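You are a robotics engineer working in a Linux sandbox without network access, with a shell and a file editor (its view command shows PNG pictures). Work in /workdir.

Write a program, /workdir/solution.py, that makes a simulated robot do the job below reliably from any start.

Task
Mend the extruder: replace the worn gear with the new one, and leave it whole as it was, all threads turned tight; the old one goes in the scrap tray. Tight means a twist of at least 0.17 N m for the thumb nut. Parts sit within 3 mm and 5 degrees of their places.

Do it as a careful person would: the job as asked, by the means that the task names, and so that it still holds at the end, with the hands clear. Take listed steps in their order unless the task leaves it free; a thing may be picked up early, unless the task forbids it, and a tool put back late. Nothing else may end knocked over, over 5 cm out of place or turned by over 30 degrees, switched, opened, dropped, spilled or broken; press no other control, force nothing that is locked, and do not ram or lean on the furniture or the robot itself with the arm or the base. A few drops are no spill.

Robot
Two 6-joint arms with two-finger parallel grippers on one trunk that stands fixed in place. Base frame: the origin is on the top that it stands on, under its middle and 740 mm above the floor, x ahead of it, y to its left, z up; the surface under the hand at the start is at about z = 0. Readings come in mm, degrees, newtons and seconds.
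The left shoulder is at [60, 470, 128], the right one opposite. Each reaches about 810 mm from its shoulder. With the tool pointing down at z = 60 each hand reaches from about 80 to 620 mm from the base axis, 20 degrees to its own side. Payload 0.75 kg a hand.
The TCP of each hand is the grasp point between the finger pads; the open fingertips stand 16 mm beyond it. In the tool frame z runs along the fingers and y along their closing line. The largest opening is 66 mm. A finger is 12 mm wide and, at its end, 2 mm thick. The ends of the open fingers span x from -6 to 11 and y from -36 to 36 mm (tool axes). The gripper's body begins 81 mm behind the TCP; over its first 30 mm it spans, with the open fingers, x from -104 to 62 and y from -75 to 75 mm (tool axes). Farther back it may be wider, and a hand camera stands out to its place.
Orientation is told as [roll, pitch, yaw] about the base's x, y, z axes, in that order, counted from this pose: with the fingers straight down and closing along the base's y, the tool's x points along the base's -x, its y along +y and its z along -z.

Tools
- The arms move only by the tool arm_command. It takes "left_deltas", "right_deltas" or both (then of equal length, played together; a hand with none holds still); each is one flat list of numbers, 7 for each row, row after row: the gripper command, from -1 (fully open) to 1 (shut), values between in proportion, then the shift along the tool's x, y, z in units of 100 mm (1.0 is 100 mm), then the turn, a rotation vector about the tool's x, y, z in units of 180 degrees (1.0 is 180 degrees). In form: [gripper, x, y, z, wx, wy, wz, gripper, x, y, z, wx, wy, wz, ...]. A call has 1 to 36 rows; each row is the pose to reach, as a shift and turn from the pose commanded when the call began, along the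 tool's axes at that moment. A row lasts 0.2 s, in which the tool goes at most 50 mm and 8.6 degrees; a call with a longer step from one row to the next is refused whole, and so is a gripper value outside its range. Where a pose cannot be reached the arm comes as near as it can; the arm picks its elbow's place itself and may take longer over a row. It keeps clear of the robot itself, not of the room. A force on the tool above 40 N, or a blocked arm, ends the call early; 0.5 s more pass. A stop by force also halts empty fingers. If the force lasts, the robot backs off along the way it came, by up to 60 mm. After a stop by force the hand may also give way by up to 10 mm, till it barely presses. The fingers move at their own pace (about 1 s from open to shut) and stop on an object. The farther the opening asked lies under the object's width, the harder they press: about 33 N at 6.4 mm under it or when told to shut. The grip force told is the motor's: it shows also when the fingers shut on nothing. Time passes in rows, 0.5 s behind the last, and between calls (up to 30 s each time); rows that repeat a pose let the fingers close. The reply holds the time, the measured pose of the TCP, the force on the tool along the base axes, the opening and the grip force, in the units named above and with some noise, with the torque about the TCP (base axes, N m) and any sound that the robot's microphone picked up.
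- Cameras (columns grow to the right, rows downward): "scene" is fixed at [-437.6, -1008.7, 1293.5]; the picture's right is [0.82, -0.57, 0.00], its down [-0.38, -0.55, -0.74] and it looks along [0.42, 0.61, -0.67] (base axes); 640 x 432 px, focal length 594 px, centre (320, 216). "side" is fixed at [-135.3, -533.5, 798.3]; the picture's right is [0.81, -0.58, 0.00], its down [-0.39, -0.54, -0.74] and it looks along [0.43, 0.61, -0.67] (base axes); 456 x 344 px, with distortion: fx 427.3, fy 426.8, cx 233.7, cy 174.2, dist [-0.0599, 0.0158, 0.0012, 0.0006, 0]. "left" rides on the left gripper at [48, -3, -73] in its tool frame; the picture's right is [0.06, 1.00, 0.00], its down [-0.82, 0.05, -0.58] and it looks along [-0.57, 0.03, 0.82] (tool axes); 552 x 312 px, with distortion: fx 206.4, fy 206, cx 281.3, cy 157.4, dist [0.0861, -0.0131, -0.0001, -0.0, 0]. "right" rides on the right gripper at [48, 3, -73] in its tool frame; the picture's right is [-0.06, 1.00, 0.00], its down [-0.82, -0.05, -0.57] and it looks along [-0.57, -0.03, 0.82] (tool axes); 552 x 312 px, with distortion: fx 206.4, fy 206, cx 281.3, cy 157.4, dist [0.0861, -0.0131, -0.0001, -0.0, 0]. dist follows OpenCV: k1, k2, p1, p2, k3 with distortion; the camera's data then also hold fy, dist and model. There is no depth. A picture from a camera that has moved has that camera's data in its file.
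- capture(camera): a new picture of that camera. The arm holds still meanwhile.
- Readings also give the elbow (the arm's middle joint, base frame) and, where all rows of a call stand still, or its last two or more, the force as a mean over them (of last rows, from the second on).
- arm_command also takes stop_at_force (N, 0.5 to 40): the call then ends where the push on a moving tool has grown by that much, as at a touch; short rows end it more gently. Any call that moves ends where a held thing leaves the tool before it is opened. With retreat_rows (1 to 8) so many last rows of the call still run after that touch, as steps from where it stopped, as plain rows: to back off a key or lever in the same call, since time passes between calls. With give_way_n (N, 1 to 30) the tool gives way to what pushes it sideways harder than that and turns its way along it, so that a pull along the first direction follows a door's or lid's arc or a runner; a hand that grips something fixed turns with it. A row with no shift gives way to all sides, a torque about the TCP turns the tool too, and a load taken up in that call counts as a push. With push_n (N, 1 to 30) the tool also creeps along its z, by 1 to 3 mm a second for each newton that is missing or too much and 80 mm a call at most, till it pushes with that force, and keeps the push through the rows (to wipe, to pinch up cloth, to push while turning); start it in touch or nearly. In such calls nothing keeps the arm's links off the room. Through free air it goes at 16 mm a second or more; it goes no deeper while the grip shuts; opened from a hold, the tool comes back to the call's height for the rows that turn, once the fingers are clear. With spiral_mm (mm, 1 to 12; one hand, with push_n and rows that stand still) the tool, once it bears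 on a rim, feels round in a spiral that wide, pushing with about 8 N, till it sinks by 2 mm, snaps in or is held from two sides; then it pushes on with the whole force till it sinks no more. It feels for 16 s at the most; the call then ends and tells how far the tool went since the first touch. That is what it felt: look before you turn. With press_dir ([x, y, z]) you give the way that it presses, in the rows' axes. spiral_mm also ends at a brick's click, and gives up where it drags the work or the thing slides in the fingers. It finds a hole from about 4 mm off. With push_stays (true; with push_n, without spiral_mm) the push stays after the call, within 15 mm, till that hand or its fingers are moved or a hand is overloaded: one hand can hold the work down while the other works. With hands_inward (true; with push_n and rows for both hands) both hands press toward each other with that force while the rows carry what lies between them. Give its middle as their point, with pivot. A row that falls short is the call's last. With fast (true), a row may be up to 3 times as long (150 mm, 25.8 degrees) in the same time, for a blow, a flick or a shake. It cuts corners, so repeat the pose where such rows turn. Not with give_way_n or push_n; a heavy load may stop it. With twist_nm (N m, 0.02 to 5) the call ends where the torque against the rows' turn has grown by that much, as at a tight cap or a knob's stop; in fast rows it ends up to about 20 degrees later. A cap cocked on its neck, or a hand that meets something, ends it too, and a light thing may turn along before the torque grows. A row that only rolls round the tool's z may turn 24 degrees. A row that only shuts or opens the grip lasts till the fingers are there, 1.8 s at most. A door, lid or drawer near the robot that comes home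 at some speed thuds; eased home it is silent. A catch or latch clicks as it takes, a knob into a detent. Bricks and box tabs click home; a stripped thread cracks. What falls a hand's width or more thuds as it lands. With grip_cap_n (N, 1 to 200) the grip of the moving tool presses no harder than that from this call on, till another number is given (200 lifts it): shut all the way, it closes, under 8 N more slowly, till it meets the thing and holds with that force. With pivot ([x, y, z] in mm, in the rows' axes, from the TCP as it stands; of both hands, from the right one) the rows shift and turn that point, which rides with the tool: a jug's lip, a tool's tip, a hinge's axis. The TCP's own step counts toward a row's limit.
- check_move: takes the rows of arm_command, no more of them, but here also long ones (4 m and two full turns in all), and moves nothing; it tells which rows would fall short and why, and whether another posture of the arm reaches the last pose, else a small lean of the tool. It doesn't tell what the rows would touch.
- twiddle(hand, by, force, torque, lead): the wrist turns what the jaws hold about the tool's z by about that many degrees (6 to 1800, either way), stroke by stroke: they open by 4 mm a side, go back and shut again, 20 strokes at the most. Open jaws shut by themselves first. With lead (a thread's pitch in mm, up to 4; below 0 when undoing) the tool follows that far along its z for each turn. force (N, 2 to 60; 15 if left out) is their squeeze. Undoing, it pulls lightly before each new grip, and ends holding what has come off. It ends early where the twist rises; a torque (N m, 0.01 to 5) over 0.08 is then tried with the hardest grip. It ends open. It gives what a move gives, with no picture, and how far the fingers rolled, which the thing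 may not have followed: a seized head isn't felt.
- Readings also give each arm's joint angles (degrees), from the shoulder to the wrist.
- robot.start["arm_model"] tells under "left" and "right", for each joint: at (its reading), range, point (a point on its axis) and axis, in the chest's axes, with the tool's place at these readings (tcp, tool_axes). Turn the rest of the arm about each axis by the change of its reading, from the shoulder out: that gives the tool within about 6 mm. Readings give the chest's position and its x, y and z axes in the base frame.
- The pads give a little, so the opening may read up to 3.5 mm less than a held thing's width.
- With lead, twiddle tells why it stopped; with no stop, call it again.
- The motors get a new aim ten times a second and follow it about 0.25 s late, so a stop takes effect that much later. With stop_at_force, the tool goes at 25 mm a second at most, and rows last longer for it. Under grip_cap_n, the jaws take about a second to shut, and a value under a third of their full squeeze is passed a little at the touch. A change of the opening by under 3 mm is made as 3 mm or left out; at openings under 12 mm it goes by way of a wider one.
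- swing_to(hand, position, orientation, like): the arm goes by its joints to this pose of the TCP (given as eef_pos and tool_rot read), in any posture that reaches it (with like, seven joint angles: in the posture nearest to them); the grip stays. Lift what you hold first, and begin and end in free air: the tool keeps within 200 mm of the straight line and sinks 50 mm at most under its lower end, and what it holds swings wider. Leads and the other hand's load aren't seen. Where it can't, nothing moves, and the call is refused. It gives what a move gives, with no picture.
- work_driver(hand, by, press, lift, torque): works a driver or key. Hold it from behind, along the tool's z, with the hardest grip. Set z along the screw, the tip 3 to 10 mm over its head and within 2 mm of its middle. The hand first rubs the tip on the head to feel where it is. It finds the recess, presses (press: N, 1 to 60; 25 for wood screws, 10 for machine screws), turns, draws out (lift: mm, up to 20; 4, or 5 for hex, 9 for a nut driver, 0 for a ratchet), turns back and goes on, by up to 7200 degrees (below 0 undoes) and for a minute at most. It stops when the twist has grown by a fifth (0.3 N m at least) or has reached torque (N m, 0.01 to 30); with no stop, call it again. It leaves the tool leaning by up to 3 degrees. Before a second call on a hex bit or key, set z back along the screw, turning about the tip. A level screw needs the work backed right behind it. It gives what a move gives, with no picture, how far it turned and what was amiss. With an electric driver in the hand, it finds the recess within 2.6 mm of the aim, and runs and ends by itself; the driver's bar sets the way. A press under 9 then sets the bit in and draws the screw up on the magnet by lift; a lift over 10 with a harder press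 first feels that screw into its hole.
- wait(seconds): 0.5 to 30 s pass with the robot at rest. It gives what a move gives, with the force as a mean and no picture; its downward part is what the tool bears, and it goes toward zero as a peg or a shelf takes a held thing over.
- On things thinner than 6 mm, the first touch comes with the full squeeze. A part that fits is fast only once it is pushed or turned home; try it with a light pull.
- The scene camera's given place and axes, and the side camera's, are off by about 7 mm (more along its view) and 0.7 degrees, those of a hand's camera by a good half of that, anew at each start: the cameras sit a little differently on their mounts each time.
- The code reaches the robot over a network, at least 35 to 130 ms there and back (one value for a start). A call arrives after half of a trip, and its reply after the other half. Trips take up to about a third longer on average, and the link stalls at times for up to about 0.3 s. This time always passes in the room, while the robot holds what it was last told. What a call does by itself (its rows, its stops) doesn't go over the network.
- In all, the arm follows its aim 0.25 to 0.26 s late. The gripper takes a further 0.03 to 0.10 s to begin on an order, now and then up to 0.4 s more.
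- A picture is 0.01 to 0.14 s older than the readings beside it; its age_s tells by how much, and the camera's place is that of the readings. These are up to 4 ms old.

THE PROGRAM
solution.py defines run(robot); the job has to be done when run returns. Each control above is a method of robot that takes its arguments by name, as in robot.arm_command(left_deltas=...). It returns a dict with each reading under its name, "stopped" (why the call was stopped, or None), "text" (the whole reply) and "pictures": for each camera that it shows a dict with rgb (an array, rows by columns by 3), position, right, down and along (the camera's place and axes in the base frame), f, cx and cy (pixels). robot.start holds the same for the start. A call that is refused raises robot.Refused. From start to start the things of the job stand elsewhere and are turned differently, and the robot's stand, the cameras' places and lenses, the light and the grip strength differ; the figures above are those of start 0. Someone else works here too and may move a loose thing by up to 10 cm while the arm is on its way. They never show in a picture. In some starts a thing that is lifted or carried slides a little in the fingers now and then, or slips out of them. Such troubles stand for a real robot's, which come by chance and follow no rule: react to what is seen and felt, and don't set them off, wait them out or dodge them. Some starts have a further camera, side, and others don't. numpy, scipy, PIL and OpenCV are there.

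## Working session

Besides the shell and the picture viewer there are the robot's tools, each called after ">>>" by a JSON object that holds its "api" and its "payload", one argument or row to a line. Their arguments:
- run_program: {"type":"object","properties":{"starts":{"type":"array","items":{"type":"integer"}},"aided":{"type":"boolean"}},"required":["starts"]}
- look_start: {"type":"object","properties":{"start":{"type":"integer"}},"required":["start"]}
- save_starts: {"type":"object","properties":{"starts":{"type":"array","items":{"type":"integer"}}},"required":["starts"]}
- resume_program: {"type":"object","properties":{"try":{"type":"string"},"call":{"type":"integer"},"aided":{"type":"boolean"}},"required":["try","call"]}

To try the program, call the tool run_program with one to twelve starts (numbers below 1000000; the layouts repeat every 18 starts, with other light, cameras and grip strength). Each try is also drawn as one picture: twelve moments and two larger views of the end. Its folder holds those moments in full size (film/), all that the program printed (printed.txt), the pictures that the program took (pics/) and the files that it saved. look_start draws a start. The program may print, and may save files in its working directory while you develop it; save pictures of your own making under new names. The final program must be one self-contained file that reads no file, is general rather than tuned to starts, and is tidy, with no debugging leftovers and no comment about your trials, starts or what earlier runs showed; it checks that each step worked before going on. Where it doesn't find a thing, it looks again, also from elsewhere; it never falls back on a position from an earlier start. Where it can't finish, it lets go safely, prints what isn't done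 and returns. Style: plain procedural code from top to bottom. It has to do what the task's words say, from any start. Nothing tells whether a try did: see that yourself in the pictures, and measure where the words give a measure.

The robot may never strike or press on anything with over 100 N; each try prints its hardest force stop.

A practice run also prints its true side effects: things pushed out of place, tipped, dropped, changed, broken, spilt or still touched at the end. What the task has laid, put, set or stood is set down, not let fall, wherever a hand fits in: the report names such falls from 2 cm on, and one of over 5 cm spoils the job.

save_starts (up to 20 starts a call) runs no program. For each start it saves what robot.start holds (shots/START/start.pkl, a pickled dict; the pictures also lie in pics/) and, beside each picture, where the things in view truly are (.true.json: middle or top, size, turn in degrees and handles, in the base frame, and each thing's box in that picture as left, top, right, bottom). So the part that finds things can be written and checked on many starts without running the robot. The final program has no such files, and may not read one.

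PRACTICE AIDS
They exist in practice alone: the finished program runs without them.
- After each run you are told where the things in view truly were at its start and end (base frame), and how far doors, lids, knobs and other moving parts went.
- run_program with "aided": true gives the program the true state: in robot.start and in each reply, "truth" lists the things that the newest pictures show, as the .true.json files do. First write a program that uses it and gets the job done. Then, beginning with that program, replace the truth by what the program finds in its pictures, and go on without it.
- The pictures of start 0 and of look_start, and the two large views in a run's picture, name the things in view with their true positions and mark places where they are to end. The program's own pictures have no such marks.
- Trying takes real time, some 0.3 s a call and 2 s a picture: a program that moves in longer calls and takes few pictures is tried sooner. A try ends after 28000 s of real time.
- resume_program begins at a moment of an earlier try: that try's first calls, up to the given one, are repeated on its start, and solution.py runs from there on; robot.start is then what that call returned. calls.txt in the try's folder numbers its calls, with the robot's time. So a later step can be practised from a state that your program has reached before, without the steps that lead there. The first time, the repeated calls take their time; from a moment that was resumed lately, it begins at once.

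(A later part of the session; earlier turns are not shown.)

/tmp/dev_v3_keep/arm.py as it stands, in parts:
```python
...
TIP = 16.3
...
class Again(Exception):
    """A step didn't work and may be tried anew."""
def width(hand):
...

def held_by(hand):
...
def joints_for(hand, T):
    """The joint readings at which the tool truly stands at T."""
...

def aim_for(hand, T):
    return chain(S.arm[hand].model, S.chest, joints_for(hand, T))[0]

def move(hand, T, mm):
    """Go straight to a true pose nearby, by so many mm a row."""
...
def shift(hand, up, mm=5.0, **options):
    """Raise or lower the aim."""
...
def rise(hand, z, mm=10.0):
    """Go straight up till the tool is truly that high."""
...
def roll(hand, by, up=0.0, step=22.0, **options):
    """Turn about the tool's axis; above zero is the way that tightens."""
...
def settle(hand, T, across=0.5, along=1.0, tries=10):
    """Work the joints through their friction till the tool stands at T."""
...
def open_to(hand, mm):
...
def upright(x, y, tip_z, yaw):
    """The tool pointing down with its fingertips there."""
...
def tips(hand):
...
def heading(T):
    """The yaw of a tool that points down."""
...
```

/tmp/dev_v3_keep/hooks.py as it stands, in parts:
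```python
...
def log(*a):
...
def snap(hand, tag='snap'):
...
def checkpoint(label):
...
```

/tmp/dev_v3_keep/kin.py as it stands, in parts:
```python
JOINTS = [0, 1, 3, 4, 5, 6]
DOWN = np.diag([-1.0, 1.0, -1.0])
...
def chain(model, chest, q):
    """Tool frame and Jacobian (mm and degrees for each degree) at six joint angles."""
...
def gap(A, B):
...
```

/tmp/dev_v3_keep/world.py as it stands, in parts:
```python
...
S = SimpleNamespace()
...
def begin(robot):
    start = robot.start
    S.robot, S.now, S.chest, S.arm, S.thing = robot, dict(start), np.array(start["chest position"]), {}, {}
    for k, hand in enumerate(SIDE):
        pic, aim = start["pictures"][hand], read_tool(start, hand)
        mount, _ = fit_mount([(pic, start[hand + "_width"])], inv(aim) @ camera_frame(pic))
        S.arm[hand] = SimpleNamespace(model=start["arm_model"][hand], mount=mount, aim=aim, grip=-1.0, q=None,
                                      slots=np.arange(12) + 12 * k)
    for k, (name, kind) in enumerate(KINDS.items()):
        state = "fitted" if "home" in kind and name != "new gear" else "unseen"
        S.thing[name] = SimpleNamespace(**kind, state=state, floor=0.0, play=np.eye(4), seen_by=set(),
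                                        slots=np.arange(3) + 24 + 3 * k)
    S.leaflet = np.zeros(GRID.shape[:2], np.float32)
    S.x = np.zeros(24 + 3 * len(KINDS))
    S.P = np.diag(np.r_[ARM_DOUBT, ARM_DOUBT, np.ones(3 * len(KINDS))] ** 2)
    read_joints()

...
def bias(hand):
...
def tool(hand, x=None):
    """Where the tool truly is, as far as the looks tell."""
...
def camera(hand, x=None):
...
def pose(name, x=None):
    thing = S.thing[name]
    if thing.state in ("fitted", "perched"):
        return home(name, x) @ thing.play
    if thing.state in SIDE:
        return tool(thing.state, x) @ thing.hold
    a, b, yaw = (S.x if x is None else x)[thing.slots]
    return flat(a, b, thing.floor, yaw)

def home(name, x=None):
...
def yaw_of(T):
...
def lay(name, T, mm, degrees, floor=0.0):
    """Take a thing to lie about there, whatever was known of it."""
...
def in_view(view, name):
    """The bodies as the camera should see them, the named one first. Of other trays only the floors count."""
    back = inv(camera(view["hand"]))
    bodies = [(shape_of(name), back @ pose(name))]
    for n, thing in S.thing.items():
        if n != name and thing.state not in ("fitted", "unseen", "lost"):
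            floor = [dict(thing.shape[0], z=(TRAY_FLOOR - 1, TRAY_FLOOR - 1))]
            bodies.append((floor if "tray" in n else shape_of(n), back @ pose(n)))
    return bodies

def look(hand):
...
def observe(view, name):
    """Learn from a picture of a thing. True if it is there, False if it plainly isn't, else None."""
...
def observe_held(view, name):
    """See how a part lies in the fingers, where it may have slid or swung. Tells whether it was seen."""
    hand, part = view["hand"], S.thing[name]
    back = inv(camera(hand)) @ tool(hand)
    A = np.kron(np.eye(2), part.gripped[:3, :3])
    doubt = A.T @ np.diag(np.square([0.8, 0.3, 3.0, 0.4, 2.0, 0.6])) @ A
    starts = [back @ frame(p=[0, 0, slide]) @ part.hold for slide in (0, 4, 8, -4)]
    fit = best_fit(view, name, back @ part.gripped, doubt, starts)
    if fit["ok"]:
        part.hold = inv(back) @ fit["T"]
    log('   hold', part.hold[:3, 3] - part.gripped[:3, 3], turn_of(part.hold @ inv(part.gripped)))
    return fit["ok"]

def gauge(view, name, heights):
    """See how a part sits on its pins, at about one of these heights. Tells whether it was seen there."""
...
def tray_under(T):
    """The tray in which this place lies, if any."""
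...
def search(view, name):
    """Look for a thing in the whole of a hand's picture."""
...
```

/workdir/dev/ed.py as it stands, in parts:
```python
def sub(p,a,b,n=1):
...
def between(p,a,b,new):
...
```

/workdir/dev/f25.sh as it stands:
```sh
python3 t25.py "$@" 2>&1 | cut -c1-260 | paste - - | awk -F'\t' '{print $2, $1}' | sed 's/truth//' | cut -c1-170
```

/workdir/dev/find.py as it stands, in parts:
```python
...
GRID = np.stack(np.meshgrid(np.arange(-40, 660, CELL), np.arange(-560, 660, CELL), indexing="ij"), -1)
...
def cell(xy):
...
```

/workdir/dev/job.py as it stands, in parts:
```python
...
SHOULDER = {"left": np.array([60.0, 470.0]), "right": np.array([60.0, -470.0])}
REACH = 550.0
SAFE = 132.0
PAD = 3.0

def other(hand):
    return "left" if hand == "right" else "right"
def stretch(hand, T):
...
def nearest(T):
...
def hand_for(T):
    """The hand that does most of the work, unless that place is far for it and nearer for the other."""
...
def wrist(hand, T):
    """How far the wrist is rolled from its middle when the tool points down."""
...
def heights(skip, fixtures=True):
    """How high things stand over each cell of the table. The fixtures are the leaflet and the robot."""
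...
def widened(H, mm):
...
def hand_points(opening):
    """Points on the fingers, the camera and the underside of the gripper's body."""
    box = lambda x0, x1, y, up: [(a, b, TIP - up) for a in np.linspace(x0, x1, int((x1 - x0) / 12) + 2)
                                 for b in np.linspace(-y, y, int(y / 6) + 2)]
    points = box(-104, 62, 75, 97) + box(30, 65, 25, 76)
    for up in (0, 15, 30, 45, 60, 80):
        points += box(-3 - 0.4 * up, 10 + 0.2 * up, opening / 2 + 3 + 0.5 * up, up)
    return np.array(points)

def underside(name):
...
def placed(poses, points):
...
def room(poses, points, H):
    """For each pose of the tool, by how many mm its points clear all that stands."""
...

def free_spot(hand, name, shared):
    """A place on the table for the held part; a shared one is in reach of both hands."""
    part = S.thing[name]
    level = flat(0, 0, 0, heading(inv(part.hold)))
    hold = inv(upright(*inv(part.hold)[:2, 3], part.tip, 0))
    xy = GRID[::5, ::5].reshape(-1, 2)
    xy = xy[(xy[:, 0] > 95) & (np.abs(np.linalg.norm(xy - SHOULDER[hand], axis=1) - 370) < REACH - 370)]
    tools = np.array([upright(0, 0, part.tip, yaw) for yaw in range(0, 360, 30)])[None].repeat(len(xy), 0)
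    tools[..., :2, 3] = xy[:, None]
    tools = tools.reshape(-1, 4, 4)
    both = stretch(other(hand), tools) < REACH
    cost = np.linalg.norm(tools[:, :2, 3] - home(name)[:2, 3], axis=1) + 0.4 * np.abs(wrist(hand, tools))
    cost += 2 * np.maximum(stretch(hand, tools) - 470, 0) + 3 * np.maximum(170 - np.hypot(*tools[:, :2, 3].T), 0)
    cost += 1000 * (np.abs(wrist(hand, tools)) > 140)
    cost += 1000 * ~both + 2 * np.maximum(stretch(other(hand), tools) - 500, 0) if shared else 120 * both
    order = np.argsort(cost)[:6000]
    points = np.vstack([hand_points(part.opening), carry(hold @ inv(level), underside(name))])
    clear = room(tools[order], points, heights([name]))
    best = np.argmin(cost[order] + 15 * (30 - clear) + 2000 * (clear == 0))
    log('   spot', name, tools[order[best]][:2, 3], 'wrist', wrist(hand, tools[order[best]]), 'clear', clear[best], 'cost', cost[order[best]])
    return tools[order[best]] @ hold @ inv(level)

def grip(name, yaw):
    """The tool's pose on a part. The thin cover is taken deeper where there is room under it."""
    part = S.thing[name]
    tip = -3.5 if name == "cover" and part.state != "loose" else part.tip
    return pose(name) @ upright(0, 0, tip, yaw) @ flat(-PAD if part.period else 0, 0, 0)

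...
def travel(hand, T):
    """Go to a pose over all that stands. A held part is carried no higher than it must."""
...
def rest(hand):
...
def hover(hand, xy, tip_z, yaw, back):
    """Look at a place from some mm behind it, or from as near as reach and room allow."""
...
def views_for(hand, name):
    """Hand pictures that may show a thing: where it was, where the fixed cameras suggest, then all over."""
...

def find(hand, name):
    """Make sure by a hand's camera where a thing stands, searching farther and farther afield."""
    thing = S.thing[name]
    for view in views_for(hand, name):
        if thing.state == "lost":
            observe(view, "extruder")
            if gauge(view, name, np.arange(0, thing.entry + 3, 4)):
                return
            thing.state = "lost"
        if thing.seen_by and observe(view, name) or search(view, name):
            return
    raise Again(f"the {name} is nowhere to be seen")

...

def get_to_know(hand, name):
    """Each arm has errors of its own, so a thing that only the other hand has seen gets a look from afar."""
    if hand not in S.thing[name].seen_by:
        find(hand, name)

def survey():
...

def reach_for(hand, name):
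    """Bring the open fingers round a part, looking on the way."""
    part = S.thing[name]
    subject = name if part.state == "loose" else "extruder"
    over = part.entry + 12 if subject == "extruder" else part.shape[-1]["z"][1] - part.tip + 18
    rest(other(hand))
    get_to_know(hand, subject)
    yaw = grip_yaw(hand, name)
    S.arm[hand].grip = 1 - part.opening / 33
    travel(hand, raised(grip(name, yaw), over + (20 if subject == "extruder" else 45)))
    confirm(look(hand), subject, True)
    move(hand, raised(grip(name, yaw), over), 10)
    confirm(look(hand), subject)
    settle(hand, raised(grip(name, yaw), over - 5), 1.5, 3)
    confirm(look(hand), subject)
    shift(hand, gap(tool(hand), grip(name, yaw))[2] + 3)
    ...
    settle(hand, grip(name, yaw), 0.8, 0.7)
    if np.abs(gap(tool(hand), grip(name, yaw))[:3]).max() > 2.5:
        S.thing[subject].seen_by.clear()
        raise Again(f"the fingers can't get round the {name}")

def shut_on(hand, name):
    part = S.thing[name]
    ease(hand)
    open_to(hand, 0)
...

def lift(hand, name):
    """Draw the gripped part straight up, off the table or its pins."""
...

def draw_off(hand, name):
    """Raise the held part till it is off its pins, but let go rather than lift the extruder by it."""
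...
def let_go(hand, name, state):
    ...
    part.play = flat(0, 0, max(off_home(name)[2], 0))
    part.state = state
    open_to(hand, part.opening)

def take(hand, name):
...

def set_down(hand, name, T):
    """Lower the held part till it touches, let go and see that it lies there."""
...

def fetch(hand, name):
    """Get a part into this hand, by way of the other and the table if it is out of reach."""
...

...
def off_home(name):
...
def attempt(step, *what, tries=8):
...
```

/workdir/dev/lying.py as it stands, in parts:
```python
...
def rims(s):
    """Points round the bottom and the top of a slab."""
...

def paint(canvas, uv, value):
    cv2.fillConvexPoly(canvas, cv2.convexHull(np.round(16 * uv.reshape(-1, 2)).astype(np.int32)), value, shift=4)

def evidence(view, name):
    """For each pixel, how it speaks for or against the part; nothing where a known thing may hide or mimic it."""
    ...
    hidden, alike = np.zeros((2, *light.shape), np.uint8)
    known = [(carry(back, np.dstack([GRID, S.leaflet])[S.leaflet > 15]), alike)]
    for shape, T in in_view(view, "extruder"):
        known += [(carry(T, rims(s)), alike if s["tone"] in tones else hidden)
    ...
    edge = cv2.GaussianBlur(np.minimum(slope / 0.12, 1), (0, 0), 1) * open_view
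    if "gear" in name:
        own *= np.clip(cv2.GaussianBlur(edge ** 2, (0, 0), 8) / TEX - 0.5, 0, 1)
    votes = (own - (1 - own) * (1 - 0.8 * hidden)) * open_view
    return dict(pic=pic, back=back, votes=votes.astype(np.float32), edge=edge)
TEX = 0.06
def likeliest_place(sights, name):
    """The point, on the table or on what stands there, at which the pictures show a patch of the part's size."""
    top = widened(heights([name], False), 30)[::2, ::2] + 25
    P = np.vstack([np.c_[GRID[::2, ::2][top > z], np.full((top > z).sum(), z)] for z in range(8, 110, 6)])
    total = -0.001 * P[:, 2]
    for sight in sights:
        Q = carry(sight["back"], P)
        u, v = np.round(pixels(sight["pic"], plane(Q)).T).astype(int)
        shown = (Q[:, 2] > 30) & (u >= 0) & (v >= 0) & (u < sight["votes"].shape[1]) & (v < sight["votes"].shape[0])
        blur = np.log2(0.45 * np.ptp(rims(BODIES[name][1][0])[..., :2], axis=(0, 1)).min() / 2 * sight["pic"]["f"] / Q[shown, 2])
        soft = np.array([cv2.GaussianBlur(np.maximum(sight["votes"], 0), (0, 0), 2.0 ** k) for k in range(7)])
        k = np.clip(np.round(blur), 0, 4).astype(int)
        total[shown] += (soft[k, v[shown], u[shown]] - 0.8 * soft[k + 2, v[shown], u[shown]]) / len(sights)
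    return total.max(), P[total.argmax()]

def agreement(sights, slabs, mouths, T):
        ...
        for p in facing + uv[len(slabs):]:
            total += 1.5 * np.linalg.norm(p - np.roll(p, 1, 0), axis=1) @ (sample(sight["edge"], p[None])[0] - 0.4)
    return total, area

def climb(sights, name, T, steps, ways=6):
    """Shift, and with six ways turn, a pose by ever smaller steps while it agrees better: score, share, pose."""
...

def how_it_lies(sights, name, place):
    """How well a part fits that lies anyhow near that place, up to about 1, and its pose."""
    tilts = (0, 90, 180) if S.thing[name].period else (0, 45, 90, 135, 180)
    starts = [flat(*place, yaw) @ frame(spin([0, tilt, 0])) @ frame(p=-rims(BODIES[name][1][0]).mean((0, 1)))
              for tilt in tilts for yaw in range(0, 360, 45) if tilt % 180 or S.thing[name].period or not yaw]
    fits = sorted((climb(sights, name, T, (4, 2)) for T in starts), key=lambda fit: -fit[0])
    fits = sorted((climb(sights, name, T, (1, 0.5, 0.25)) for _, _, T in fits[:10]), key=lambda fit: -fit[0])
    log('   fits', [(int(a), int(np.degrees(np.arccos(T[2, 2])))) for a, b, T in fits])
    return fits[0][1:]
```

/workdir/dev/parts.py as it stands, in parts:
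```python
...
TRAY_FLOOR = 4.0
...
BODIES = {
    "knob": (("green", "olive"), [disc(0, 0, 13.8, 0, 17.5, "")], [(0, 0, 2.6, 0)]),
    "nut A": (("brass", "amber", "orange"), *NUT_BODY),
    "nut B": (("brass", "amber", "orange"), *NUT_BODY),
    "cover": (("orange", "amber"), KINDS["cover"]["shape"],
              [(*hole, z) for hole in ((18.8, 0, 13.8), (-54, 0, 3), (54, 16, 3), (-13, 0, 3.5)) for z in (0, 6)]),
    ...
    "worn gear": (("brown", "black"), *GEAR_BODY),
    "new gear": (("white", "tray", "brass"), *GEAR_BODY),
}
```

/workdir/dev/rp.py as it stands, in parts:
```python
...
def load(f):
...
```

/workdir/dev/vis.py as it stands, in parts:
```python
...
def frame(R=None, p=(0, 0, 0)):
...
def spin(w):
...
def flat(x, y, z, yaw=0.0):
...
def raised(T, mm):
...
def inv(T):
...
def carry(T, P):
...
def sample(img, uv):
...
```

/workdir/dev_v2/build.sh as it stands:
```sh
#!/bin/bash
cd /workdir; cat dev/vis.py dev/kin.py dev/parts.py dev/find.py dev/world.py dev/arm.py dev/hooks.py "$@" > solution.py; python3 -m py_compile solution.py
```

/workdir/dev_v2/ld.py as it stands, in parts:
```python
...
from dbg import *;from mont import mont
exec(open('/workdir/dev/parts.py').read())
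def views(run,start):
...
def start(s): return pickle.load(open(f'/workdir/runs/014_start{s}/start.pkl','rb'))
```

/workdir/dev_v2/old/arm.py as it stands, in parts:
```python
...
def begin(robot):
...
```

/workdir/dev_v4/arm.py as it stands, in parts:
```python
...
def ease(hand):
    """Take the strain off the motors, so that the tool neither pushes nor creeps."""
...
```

```bash
cd /workdir/dev && python3 - <<'EOF'
from ed import sub, between
s=open('lying.py').read(); i=s.index('def how_it_lies')
s=s[:i]+'''def how_it_lies(sights, name, place):
    """How well a part fits that lies anyhow near that place, up to about 1, and its pose."""
    centre, round_part = rims(BODIES[name][1][0]).mean((0, 1)), not S.thing[name].period
    ways = [spin([0, 0, yaw]) @ spin([0, tilt, 0]) for tilt in range(0, 181, 45 if round_part else 90)
            for yaw in range(0, 360, 45) if tilt % 180 or not round_part or not yaw]
    for steps in ((8, 4), (4, 2)):
        fits = sorted((climb(sights, name, frame(R, place - R @ centre), steps) for R in ways), key=lambda fit: -fit[0])
        place = carry(fits[0][2], centre)
    fits = sorted((climb(sights, name, T, (1, 0.5, 0.25)) for _, _, T in fits[:10]), key=lambda fit: -fit[0])
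    log('   fits', [(int(a), int(np.degrees(np.arccos(T[2, 2])))) for a, b, T in fits])
    return fits[0][1:]
'''
open('lying.py','w').write(s)
sub('parts.py','("white", "tray", "brass")','("white", "steel", "brass")')
sub('lying.py','''/ TEX - 0.5, 0, 1)
    votes = (own - (1 - own) * (1 - 0.8 * hidden)) * open_view
''','''/ 0.06 - 0.5, 0, 1)
    votes = (own - (1 - own) * (1 - 0.8 * hidden)) * open_view
    edge *= 4 if name == "worn gear" else 1
''')
sub('lying.py','TEX = 0.06\n','\n')
sub('lying.py','''total += 1.5 * np.linalg.norm(p - np.roll(p, 1, 0), axis=1) @ (sample(sight["edge"], p[None])[0] - 0.4)''','''total += np.linalg.norm(p - np.roll(p, 1, 0), axis=1) @ sample(sight["edge"], p[None])[0]''')
sub('lying.py','''    edge *= 4 if name == "worn gear" else 1
''','''    edge = (edge - 0.4 * open_view) * (8 if name == "worn gear" else 1.5)
''')
sub('lying.py','''    total = -0.001 * P[:, 2]
''','''    total = -0.0007 * np.linalg.norm(P - [*pose(name)[:2, 3], 0], axis=1)
''')
EOF
sh f25.sh worn,new,lever | sed 's/fits.*//'
```

```text
0 lever  [209.0, 93.0, 36.0] 61 | first 0.69 [ -4. -18. -28.] vote 0.58 [ -4. -18. -22.] fit 0.77 [ 3.96 -7.37 -0.28] tilt 61 9s    
0 new gear  [296.0, 257.0, 11.0] 0 | first 0.44 [-11. -12.   9.] vote 0.37 [-1. -7. -3.] fit 0.47 [ 0.33 -1.72 -0.32] tilt 1 5s    
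0 worn gear  [62.0, 45.0, 11.0] 0 | first 0.37 [138.  30.   9.] vote 0.39 [173.  60.   3.] fit 0.55 [186.03  36.74  22.65] tilt 27 5s    
1 lever  [282.0, 73.0, 11.0] 8 | first 0.72 [-27.  17.  -3.] vote 0.67 [-32.  17.   3.] fit 0.80 [-11.12  -4.41  -0.66] tilt 11 8s    
1 new gear  [261.0, 299.0, 14.0] 7 | first 0.60 [-11.  -4.  -6.] vote 0.42 [-6. -4. -6.] fit 0.50 [-4.56  0.56  0.14] tilt 8 5s    
1 worn gear  [144.0, 199.0, 29.0] 0 | first 0.64 [-14.   6. -21.] vote 0.62 [-4.  1. -9.] fit 1.22 [-4.06  0.08 -0.6 ] tilt 2 5s    
2 lever  [215.0, 83.0, 10.0] 26 | first 0.70 [-25. -18.  -2.] vote 0.68 [-25. -18.  -2.] fit 0.85 [-2.08 -6.37  3.23] tilt 25 7s    
2 new gear  [305.0, 183.0, 12.0] 140 | first 0.50 [ 0.  7. -4.] vote 0.43 [0. 2. 8.] fit 0.49 [-4.38 -0.67  1.44] tilt 138 5s    
2 worn gear  [247.0, 165.0, 18.0] 12 | first 0.64 [-12.   0. -10.] vote 0.59 [ -7.   0. -10.] fit 1.09 [-4.59  0.37 -0.33] tilt 12 6s    
3 lever  [306.0, 131.0, 12.0] 8 | first 0.70 [-11. -26.   8.] vote 0.70 [-11. -26.   2.] fit 0.74 [11.03 -6.72 -1.04] tilt 15 8s    
3 new gear  [261.0, 159.0, 17.0] 17 | first 0.48 [239.   6.   3.] vote 0.31 [164.   6.  -3.] fit 0.30 [173.75  -5.29   5.55] tilt 93 5s    
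3 worn gear  [267.0, 197.0, 12.0] 140 | first 0.63 [3. 3. 2.] vote 0.58 [3. 3. 8.] fit 1.16 [ 4.3   2.45 -1.28] tilt 155 5s    
5 lever  [164.0, 129.0, 19.0] 21 | first 0.71 [-29.  11. -11.] vote 0.66 [-29.  11.  -5.] fit 0.71 [-10.48  -6.89  -0.06] tilt 22 8s    
5 new gear  [201.0, 140.0, 23.0] 15 | first 0.42 [224.  95. -15.] vote 0.26 [ 9.  0. -9.] fit 0.26 [-4.27 -2.25 -0.21] tilt 21 5s    
5 worn gear  [172.0, 172.0, 17.0] 15 | first 0.69 [-12.  -7.  -9.] vote 0.67 [-7. -2. -9.] fit 1.20 [-6.11 -2.17  0.15] tilt 14 6s    
9 lever  [364.0, 198.0, 6.0] 0 | first 0.71 [-19.  -8.   2.] vote 0.67 [-24.  -8.   8.] fit 0.71 [ 5.24 -7.79 -0.3 ] tilt 0 8s    
9 new gear  [289.0, 289.0, 27.0] 0 | first 0.58 [  1.  -4. -13.] vote 0.49 [  1.   1. -19.] fit 0.62 [5.62 0.94 0.64] tilt 1 5s    
9 worn gear  [313.0, 113.0, 18.0] 19 | first 0.60 [  2.   2. -10.] vote 0.59 [-8. 12.  8.] fit 1.30 [ 5.3   0.6  -1.03] tilt 19 6s    
```

```bash
cd /workdir/dev && python3 - <<'EOF'
from ed import sub, between
sub('lying.py','''    if "gear" in name:
        own *=''','''    if name == "worn gear":
        own *=''')
sub('lying.py','''    known = [(carry(back, np.dstack([GRID, S.leaflet])[S.leaflet > 15]), alike)]
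''','''    known = [(carry(back, np.dstack([GRID, S.leaflet])[widened(S.leaflet, 30 * ("white" in tones)) > 15]), alike)]
''')
sub('lying.py','''def likeliest_place(sights, name):
    """The point, on the table or on what stands there, at which the pictures show a patch of the part's size."""
''','''def likeliest_place(sights, name, tried=()):
    """The point, on the table or on what stands there, at which the pictures show a patch of the part's size."""
''')
sub('lying.py','''    for sight in sights:
        Q = carry(sight["back"], P)
        u, v''','''    total -= sum(np.linalg.norm(P[:, :2] - place[:2], axis=1) < 25 for place in tried)
    radius = np.ptp(rims(BODIES[name][1][0])[0], axis=0)[:2].min() / 2
    for sight in sights:
        Q = carry(sight["back"], P)
        u, v''')
sub('lying.py','''        blur = np.log2(0.45 * np.ptp(rims(BODIES[name][1][0])[..., :2], axis=(0, 1)).min() / 2 * sight["pic"]["f"] / Q[shown, 2])
''','')
sub('lying.py','''        k = np.clip(np.round(blur), 0, 4).astype(int)
''','''        k = np.clip(np.round(np.log2(0.45 * radius * sight["pic"]["f"] / Q[shown, 2])), 0, 4).astype(int)
''')
sub('lying.py','''def paint(canvas''','''def bottom(name, T):
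    return min(carry(T, rims(s))[..., 2].min() for s in BODIES[name][1])

def paint(canvas''')

# world
sub('world.py','''    if thing.state in SIDE:
        return tool(thing.state, x) @ thing.hold
''','''    if thing.state in SIDE:
        return tool(thing.state, x) @ thing.hold
    if thing.state == "askew":
        return thing.lie
''')
sub('world.py','play=np.eye(4), seen_by=set(),','play=np.eye(4), seen_by=set(),\n                                        makeshift=False,')
sub('world.py','''thing.state not in ("fitted", "unseen", "lost"):''','''thing.state not in ("fitted", "unseen", "lost", "askew"):''')
sub('world.py','''    hand, part = view["hand"], S.thing[name]
    back = inv(camera(hand)) @ tool(hand)
''','''    hand, part = view["hand"], S.thing[name]
    if part.makeshift:
        return False
    back = inv(camera(hand)) @ tool(hand)
''')
# arm
sub('arm.py','''def aim_for(hand, T):''','''def reachable(hand, T):
    """Whether the arm gets there within its joints' ranges, and with a bent wrist."""
    arm, q = S.arm[hand], joints_for(hand, T)
    there = chain(arm.model, S.chest + S.x[arm.slots[6:9]], q + bias(hand))[0]
    q, (low, high) = (q + 180) % 360 - 180, np.array(arm.model["range"])[JOINTS].T
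    return np.abs(gap(there, T)).max() < 0.5 and (q > low + 4).all() and (q < high - 4).all() and q[4] > 20

def aim_for(hand, T):''')
# job
sub('job.py','''    points = box(-104, 62, 75, 97) + box(30, 65, 25, 76)
''','''    points = box(-104, 62, 75, 97) + box(-104, 62, 75, 130) + box(30, 65, 25, 76) + box(-50, 50, 50, 220)
''')
between('job.py','def free_spot(','def grip(name','''def jaws_round(hand, name):
    return min(max(S.thing[name].opening, width(hand) + 13), 66)

def lean_of(hold):
    """By how much the tool leans, about its closing line, when the held part is upright."""
    return np.degrees(np.arctan2(hold[0, 2], -hold[2, 2]))

def free_spot(hand, name, shared):
    """A pose on the table for the held part, as near upright as can be; a shared one is in reach of both hands."""
    part = S.thing[name]
    base = inv(part.hold)
    if part.makeshift:
        base = frame(DOWN) @ frame(spin([0, np.clip(lean_of(part.hold), -LEAN, LEAN), 0]))
    base = frame(spin([0, 0, -heading(base)]) @ base[:3, :3])
    base = raised(base, -bottom(name, base @ part.hold))
    xy = GRID[::5, ::5].reshape(-1, 2)
    xy = xy[(xy[:, 0] > 95) & (np.abs(np.linalg.norm(xy - SHOULDER[hand], axis=1) - 370) < REACH - 370)]
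    tools = np.array([flat(0, 0, 0, yaw) @ base for yaw in range(0, 360, 30)])[None].repeat(len(xy), 0)
    tools[..., :2, 3] = xy[:, None]
    tools = tools.reshape(-1, 4, 4)
    both = stretch(other(hand), tools) < REACH
    cost = np.linalg.norm(tools[:, :2, 3] - home(name)[:2, 3], axis=1) + 0.4 * np.abs(wrist(hand, tools))
    cost += 2 * np.maximum(stretch(hand, tools) - 470, 0) + 3 * np.maximum(170 - np.hypot(*tools[:, :2, 3].T), 0)
    cost += 1000 * (np.abs(wrist(hand, tools)) > 140)
    cost += 1000 * ~both + 2 * np.maximum(stretch(other(hand), tools) - 500, 0) if shared else 120 * both
    order = np.argsort(cost)[:6000]
    points = np.vstack([hand_points(jaws_round(hand, name)), carry(part.hold, underside(name))])
    clear = room(tools[order], points, heights([name]))
    for k in order[np.argsort(cost[order] + 15 * (30 - clear) + 2000 * (clear == 0))]:
        if reachable(hand, tools[k]) and reachable(hand, raised(tools[k], 60)):
            log('   spot', name, tools[k][:2, 3], 'wrist', wrist(hand, tools[k]), 'clear', clear[order == k], 'cost', cost[k])
            return tools[k] @ part.hold
    raise Again(f"there is no place to set the {name} down")

''')
sub('job.py','''PAD = 3.0
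''','''PAD = 3.0
LEAN = 38.0
''')
between('job.py','def find(hand','def get_to_know','''def size_up(name, sights, place):
    """Look from three sides at a patch that may be a fallen part. Tells whether it is."""
    part, hand = S.thing[name], hand_for(flat(*place))
    for turn in (90, -90, 0):
        towards = pose("extruder")[:2, 3] - place[:2]
        tip_z = max(place[2] + 45, widened(heights([], False), 70)[cell(place[:2])] + 15)
        view = hover(hand, place[:2], tip_z, np.degrees(np.arctan2(towards[1], towards[0])) + turn, 25)
        observe(view, "extruder")
        sights.append(evidence(view, name))
        place = likeliest_place(sights, name)[1]
    share, T = how_it_lies(sights[1:], name, place)
    log('   lies', share, T[:3, 3], 'tilt', np.degrees(np.arccos(T[2, 2])))
    if share < 0.45:
        return False
    floor, play = TRAY_FLOOR if tray_under(T) else 0.0, inv(home(name)) @ T
    lay(name, T, 4, 3, floor)
    if T[2, 2] > 0.98 and np.hypot(*play[:2, 3]) < 3 and -3 < play[2, 3] < part.entry:
        part.state, part.play = "perched", flat(0, 0, max(play[2, 3], 0))
    elif T[2, 2] < 0.98 or abs(T[2, 3] - floor) > 4.5 or stretch(nearest(T), T) > 575 or not observe(view, name):
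        part.state, part.lie = "askew", T
    return True

def find(hand, name):
    """Make sure by a hand's camera where a thing stands, searching farther and farther afield."""
    thing, tried = S.thing[name], []
    for view in views_for(hand, name):
        if thing.state == "lost":
            observe(view, "extruder")
            if gauge(view, name, np.arange(0, thing.entry + 3, 4)):
                return
            thing.state, sight = "lost", evidence(view, name)
            score, place = likeliest_place([sight], name, tried)
            log('   patch', score, place)
            if score > 0.15:
                tried.append(place)
                if size_up(name, [sight], place):
                    return
                continue
        if thing.seen_by and observe(view, name) or search(view, name):
            return
    if name in BODIES:
        thing.state, thing.seen_by = "lost", set()
    raise Again(f"the {name} is nowhere to be seen")

def make_sure(name):
    """Find the extruder and this thing again if there is reason to doubt their places. Right a part that is askew."""
    for n in ("extruder", name):
        thing = S.thing[n]
        for _ in range(4):
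            if thing.state == "askew":
                pick_up(n)
            if thing.state in SIDE and thing.makeshift:
                lower(thing.state, n, free_spot(thing.state, n, False))
                thing.state = "lost"
            if thing.state in ("unseen", "lost", "loose") and not thing.seen_by:
                for hand in SIDE:
                    if not held_by(hand) and thing.state == "lost":
                        open_to(hand, min(width(hand) + 25, 66))
                find(hand_for(pose(n)), n)
        if thing.state == "askew":
            raise Again(f"the {n} doesn't come to lie upright")

''')
sub('job.py','''    if hand not in S.thing[name].seen_by:
        find(hand, name)
''','''    if hand not in S.thing[name].seen_by:
        find(hand, name)
''')
sub('job.py','''    if np.abs(gap(tool(hand), grip(name, yaw))[:3]).max() > 2.5:
''','''    miss = gap(tool(hand), grip(name, yaw))
    if np.abs(miss[:2]).max() > 2.5 or not -2.5 < miss[2] < 4:
''')
between('job.py','def shut_on','def lift(','''def shut_on(hand, name, across):
    part, opening = S.thing[name], width(hand)
    ease(hand)
    open_to(hand, 0)
    if abs(width(hand) - across) > 0.1 * across + 1 + 1.5 * (across < 15):
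        open_to(hand, opening)
        lay(name, pose(name), 10, 10)
        part.state = "lost"
        raise Again(f"the fingers didn't shut on the {name} as they should")

''')
sub('job.py','abs(width(hand) - across) > 0.1 * across + 1 + 1.5 * (across < 15)','abs(width(hand) - across) > 2.5 + 2 * part.makeshift')
sub('job.py','''    reach_for(hand, name)
    shut_on(hand, name)
''','''    reach_for(hand, name)
    shut_on(hand, name, S.thing[name].width)
''')
sub('job.py','''    shut_on(hand, name)
    loosen''','''    shut_on(hand, name, part.width)
    loosen''')
sub('job.py','''    part = S.thing[name]
    subject = name if part.state == "loose" else "extruder"
''','''    part = S.thing[name]
    subject, part.makeshift = name if part.state == "loose" else "extruder", False
''')
between('job.py','def set_down(','def fetch(','''def makeshift_grip(name):
    """The hand, and its pose in the frame of a part that lies askew, that best let it be set upright."""
    part, T, s = S.thing[name], pose(name), BODIES[name][1][0]
    ways = [(yaw, lean, depth, slide) for yaw in (part.yaws if part.period else range(0, 360, 15))
            for lean in range(-180, 180, 10) for depth in (2, 4, 7)
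            for slide in ((0, -25, 25) if name == "cover" else (0,))]
    grips = np.array([flat(slide, 0, np.mean(s["z"]), yaw) @ frame(DOWN) @ frame(spin([0, lean, 0]))
                      @ frame(p=[-PAD, 0, depth - TIP]) for yaw, lean, depth, slide in ways])
    _, lean, depth, slide = np.abs(ways).T
    slant = np.degrees(np.arccos(np.clip(-(T @ grips)[:, 2, 2], -1, 1)))
    fit = (slant < LEAN + 8) & (lean < LEAN + (30 if part.period else 115))
    cost = (np.maximum(lean - LEAN, 0) + 0.3 * slant + 0.1 * lean - 3 * depth + 0.3 * slide)[fit]
    grips, H = grips[fit], heights([name, tray_under(T)])
    points = hand_points(min(2 * s["r"] + 14, 66) if not part.period else part.opening)
    P = placed(T @ grips, points)
    cost += 1000 * (P[..., 2] < widened(H, 3)[cell(P[..., :2])] + min(bottom(name, T), 4) + 0.5).any(1)
    cost -= np.minimum(room(T @ grips, points, H), 15)
    options = [(cost[k] + 0.1 * abs(wrist(hand, T @ grips[k])) + 0.1 * max(stretch(hand, T) - 450, 0), hand, k)
               for hand in SIDE for k in np.flatnonzero(cost < 500)]
    for _, hand, k in sorted(options):
        if all(reachable(hand, T @ grips[k] @ flat(0, 0, -back)) for back in (0, 60)):
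            log('   makeshift', hand, np.array(ways)[fit][k], 'slant', slant[fit][k], 'cost', cost[k])
            return hand, grips[k]
    raise Again(f"the {name} lies where or how it can't be taken and righted")

def pick_up(name):
    """Take a part that lies askew in whatever way it can be taken."""
    part, s = S.thing[name], BODIES[name][1][0]
    across, part.makeshift = part.width if part.period else 2 * s["r"] - 1, True
    try:
        hand, G = makeshift_grip(name)
        rest(other(hand))
        S.arm[hand].grip = 1 - min(across + 15, 66) / 33
        travel(hand, part.lie @ G @ flat(0, 0, -60))
        for back in (25, 0):
            part.lie = climb([evidence(snap(hand), name)], name, part.lie, (4, 2, 1, 0.5), 3)[2]
            move(hand, part.lie @ G @ flat(0, 0, -back - 3), 8)
        settle(hand, part.lie @ G, 1, 1.5, 6)
        log('   miss', gap(tool(hand), part.lie @ G)); snap(hand)
        shut_on(hand, name, across)
    except Again:
        lay(name, pose(name), 10, 10)
        part.state = "lost"
        raise
    part.state, part.hold = hand, inv(G)
    shift(hand, 35, 4)

def lower(hand, name, T):
    """Lower the held part till it touches, let go and draw back."""
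    part, floor = S.thing[name], bottom(name, T)
    over = lambda: min(bottom(name, pose(name)), tips(hand)[2]) - floor
    travel(hand, raised(T @ inv(part.hold), 38))
    observe_held(look(hand), name)
    move(hand, raised(T @ inv(part.hold), 18), 10)
    settle(hand, raised(T @ inv(part.hold), 8), 2.5, 2, 4)
    for _ in range(4):
        shift(hand, -over() - 10, 3, stop_at_force=3)
        if over() < 2:
            break
    log('   down', pose(name)[:3, 3], over())
    lay(name, pose(name), 2, 3, floor)
    open_to(hand, jaws_round(hand, name))
    rise(hand, tool(hand)[2, 3] + 50, 8)

def set_down(hand, name, T):
    lower(hand, name, T)
    observe(look(hand), name)
    make_sure(name)

''')
EOF
cat build.sh; python3 - <<'EOF'
import pickle
d=pickle.load(open('/workdir/runs/014_start0/start.pkl','rb')) if __import__('os').path.exists('/workdir/runs/014_start0/start.pkl') else pickle.load(open(__import__('glob').glob('/workdir/shots/*/start.pkl')[0],'rb'))
print(d['arm_model']['left']['range'], d['arm_model']['right']['range'])
EOF
```

```text
#!/bin/bash
cd /workdir; cat dev/vis.py dev/kin.py dev/parts.py dev/find.py dev/world.py dev/arm.py dev/hooks.py "$@" > solution.py; python3 -m py_compile solution.py
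[[-175.0, 175.0], [-104.0, 70.0], [0.0, 0.0], [2.0, 178.0], [-175.0, 175.0], [-105.0, 126.0], [-175.0, 175.0]] [[-175.0, 175.0], [-104.0, 70.0], [0.0, 0.0], [2.0, 178.0], [-175.0, 175.0], [-105.0, 126.0], [-175.0, 175.0]]
```

```bash
cd /workdir/dev && python3 - <<'EOF'
from ed import sub, between
sub('job.py','''def makeshift_grip(name):''','''def makeshift_grip(name, opening):''')
sub('job.py','''    points = hand_points(min(2 * s["r"] + 14, 66) if not part.period else part.opening)
''','''    points = hand_points(opening)
''')
sub('job.py','''    try:
        hand, G = makeshift_grip(name)
        rest(other(hand))
        S.arm[hand].grip = 1 - min(across + 15, 66) / 33
''','''    opening = min(across + 17, 66)
    try:
        hand, G = makeshift_grip(name, opening)
        rest(other(hand))
        S.arm[hand].grip = 1 - opening / 33
''')
sub('job.py','''    part.state, part.hold = hand, inv(G)
    shift(hand, 35, 4)
''','''    part.state, part.hold = hand, inv(G)
    if np.linalg.norm(off_home(name)) < 30:
        draw_off(hand, name)
    shift(hand, 30, 4)
''')
sub('job.py','''    part.state = state
    open_to(hand, part.opening)
''','''    part.state = state
    open_to(hand, jaws_round(hand, name))
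''')
EOF
sed -i 's#dev/arm.py dev/hooks.py#dev/lying.py dev/arm.py dev/hooks.py#' build.sh
cat > x9.py <<'EOF'
def run(robot):
    begin(robot); attempt(survey)
    rng = np.random.default_rng(int(abs(S.now['left_eef_pos'][0] * 1000 + pose('extruder')[0, 3] * 77)) % 99991)
    names = {'knob': 'feed knob', 'nut A': 'thumb nut', 'nut B': 'thumb nut', 'cover': 'extruder cover', 'lever': 'idler lever', 'worn gear': 'worn gear', 'new gear': 'new gear'}
    def true(name, hand):
        tr = robot.capture(camera=hand)['truth'] + robot.capture(camera='scene')['truth']
        o = {'nut A': 'nut B', 'nut B': 'nut A'}.get(name)
        c = [u for u in tr if u['name'] == names[name] and 'centre' in u and (not o or np.linalg.norm(np.array(u['centre']) - pose(o)[:3, 3] - [0, 0, 6]) > 12)]
        return c[0] if c else None
    say = lambda u: 'GONE' if not u else f"{carry(inv(pose('extruder')), u['centre']).round().astype(int).tolist()} t{u['tilt']}"
    def grab(name):
        make_sure(name)
        if S.thing[name].state not in SIDE: (unscrew if 'nut' in name else take)(hand_for(pose(name)), name)
    for name in names:
        part = S.thing[name]
        try:
            attempt(grab, name, tries=3); hand = part.state
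            goal = home(name) if name == 'new gear' else free_spot(hand, name, False); t = rng.uniform(.15, .9)
            A = pose(name); T = flat(*(A[:2, 3] + t * (goal[:2, 3] - A[:2, 3])), 0, yaw_of(A))
            pts = np.vstack([hand_points(width(hand)), carry(part.hold, underside(name))]); G = T @ inv(part.hold)
            P = carry(G, pts); up = (np.clip(widened(heights([name]), 16)[cell(P[:, :2])], 18, 220) + 20 - P[:, 2]).max()
            travel(hand, raised(G, up)); tilt = rng.choice([0, 45, 60] if name in ('knob', 'nut A', 'nut B') else [0, 0, 0, 45])
            if tilt: rise(hand, tool(hand)[2, 3] + 25); move(hand, tool(hand) @ frame(spin([0, tilt * rng.choice([-1, 1]), 0])), 10)
        except Again as e:
            print(name, 'harness', e); break
        at = pose(name)[:3, 3]; lay(name, pose(name), 30, 30); part.state = 'lost'
        S.arm[hand].grip = 1 - (part.width + 5) / 33
        play(hand, [S.arm[hand].aim @ flat(0, 0, -1), S.arm[hand].aim @ flat(0, 0, -2)]); open_to(hand, 66); robot.wait(seconds=2)
        u0 = true(name, hand); t0 = S.now['time']; log('#### drop', name, say(u0)); checkpoint('drop_' + name.replace(' ', '')); err = ''
        try: attempt(make_sure, name, tries=3)
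        except Again as e: err = str(e)[:60]
        u = true(name, hand)
        print(name, int(at[2]), tilt, say(u0), '->', part.state, say(u), f"{S.now['time'] - t0:.0f}s", err)
        if part.state in SIDE or part.state == 'perched': break
        if part.state != 'loose':
            lay(name, flat(*u['centre'][:2], 0, u['yaw']) if u else flat(900, 0, 0), 5, 5, max(u['centre'][2] - 5, 0) if u else 0)
    attempt(clear_hands)
EOF
cd .. && dev/build.sh dev/job.py dev/x9.py
```

```text
(no output)
```

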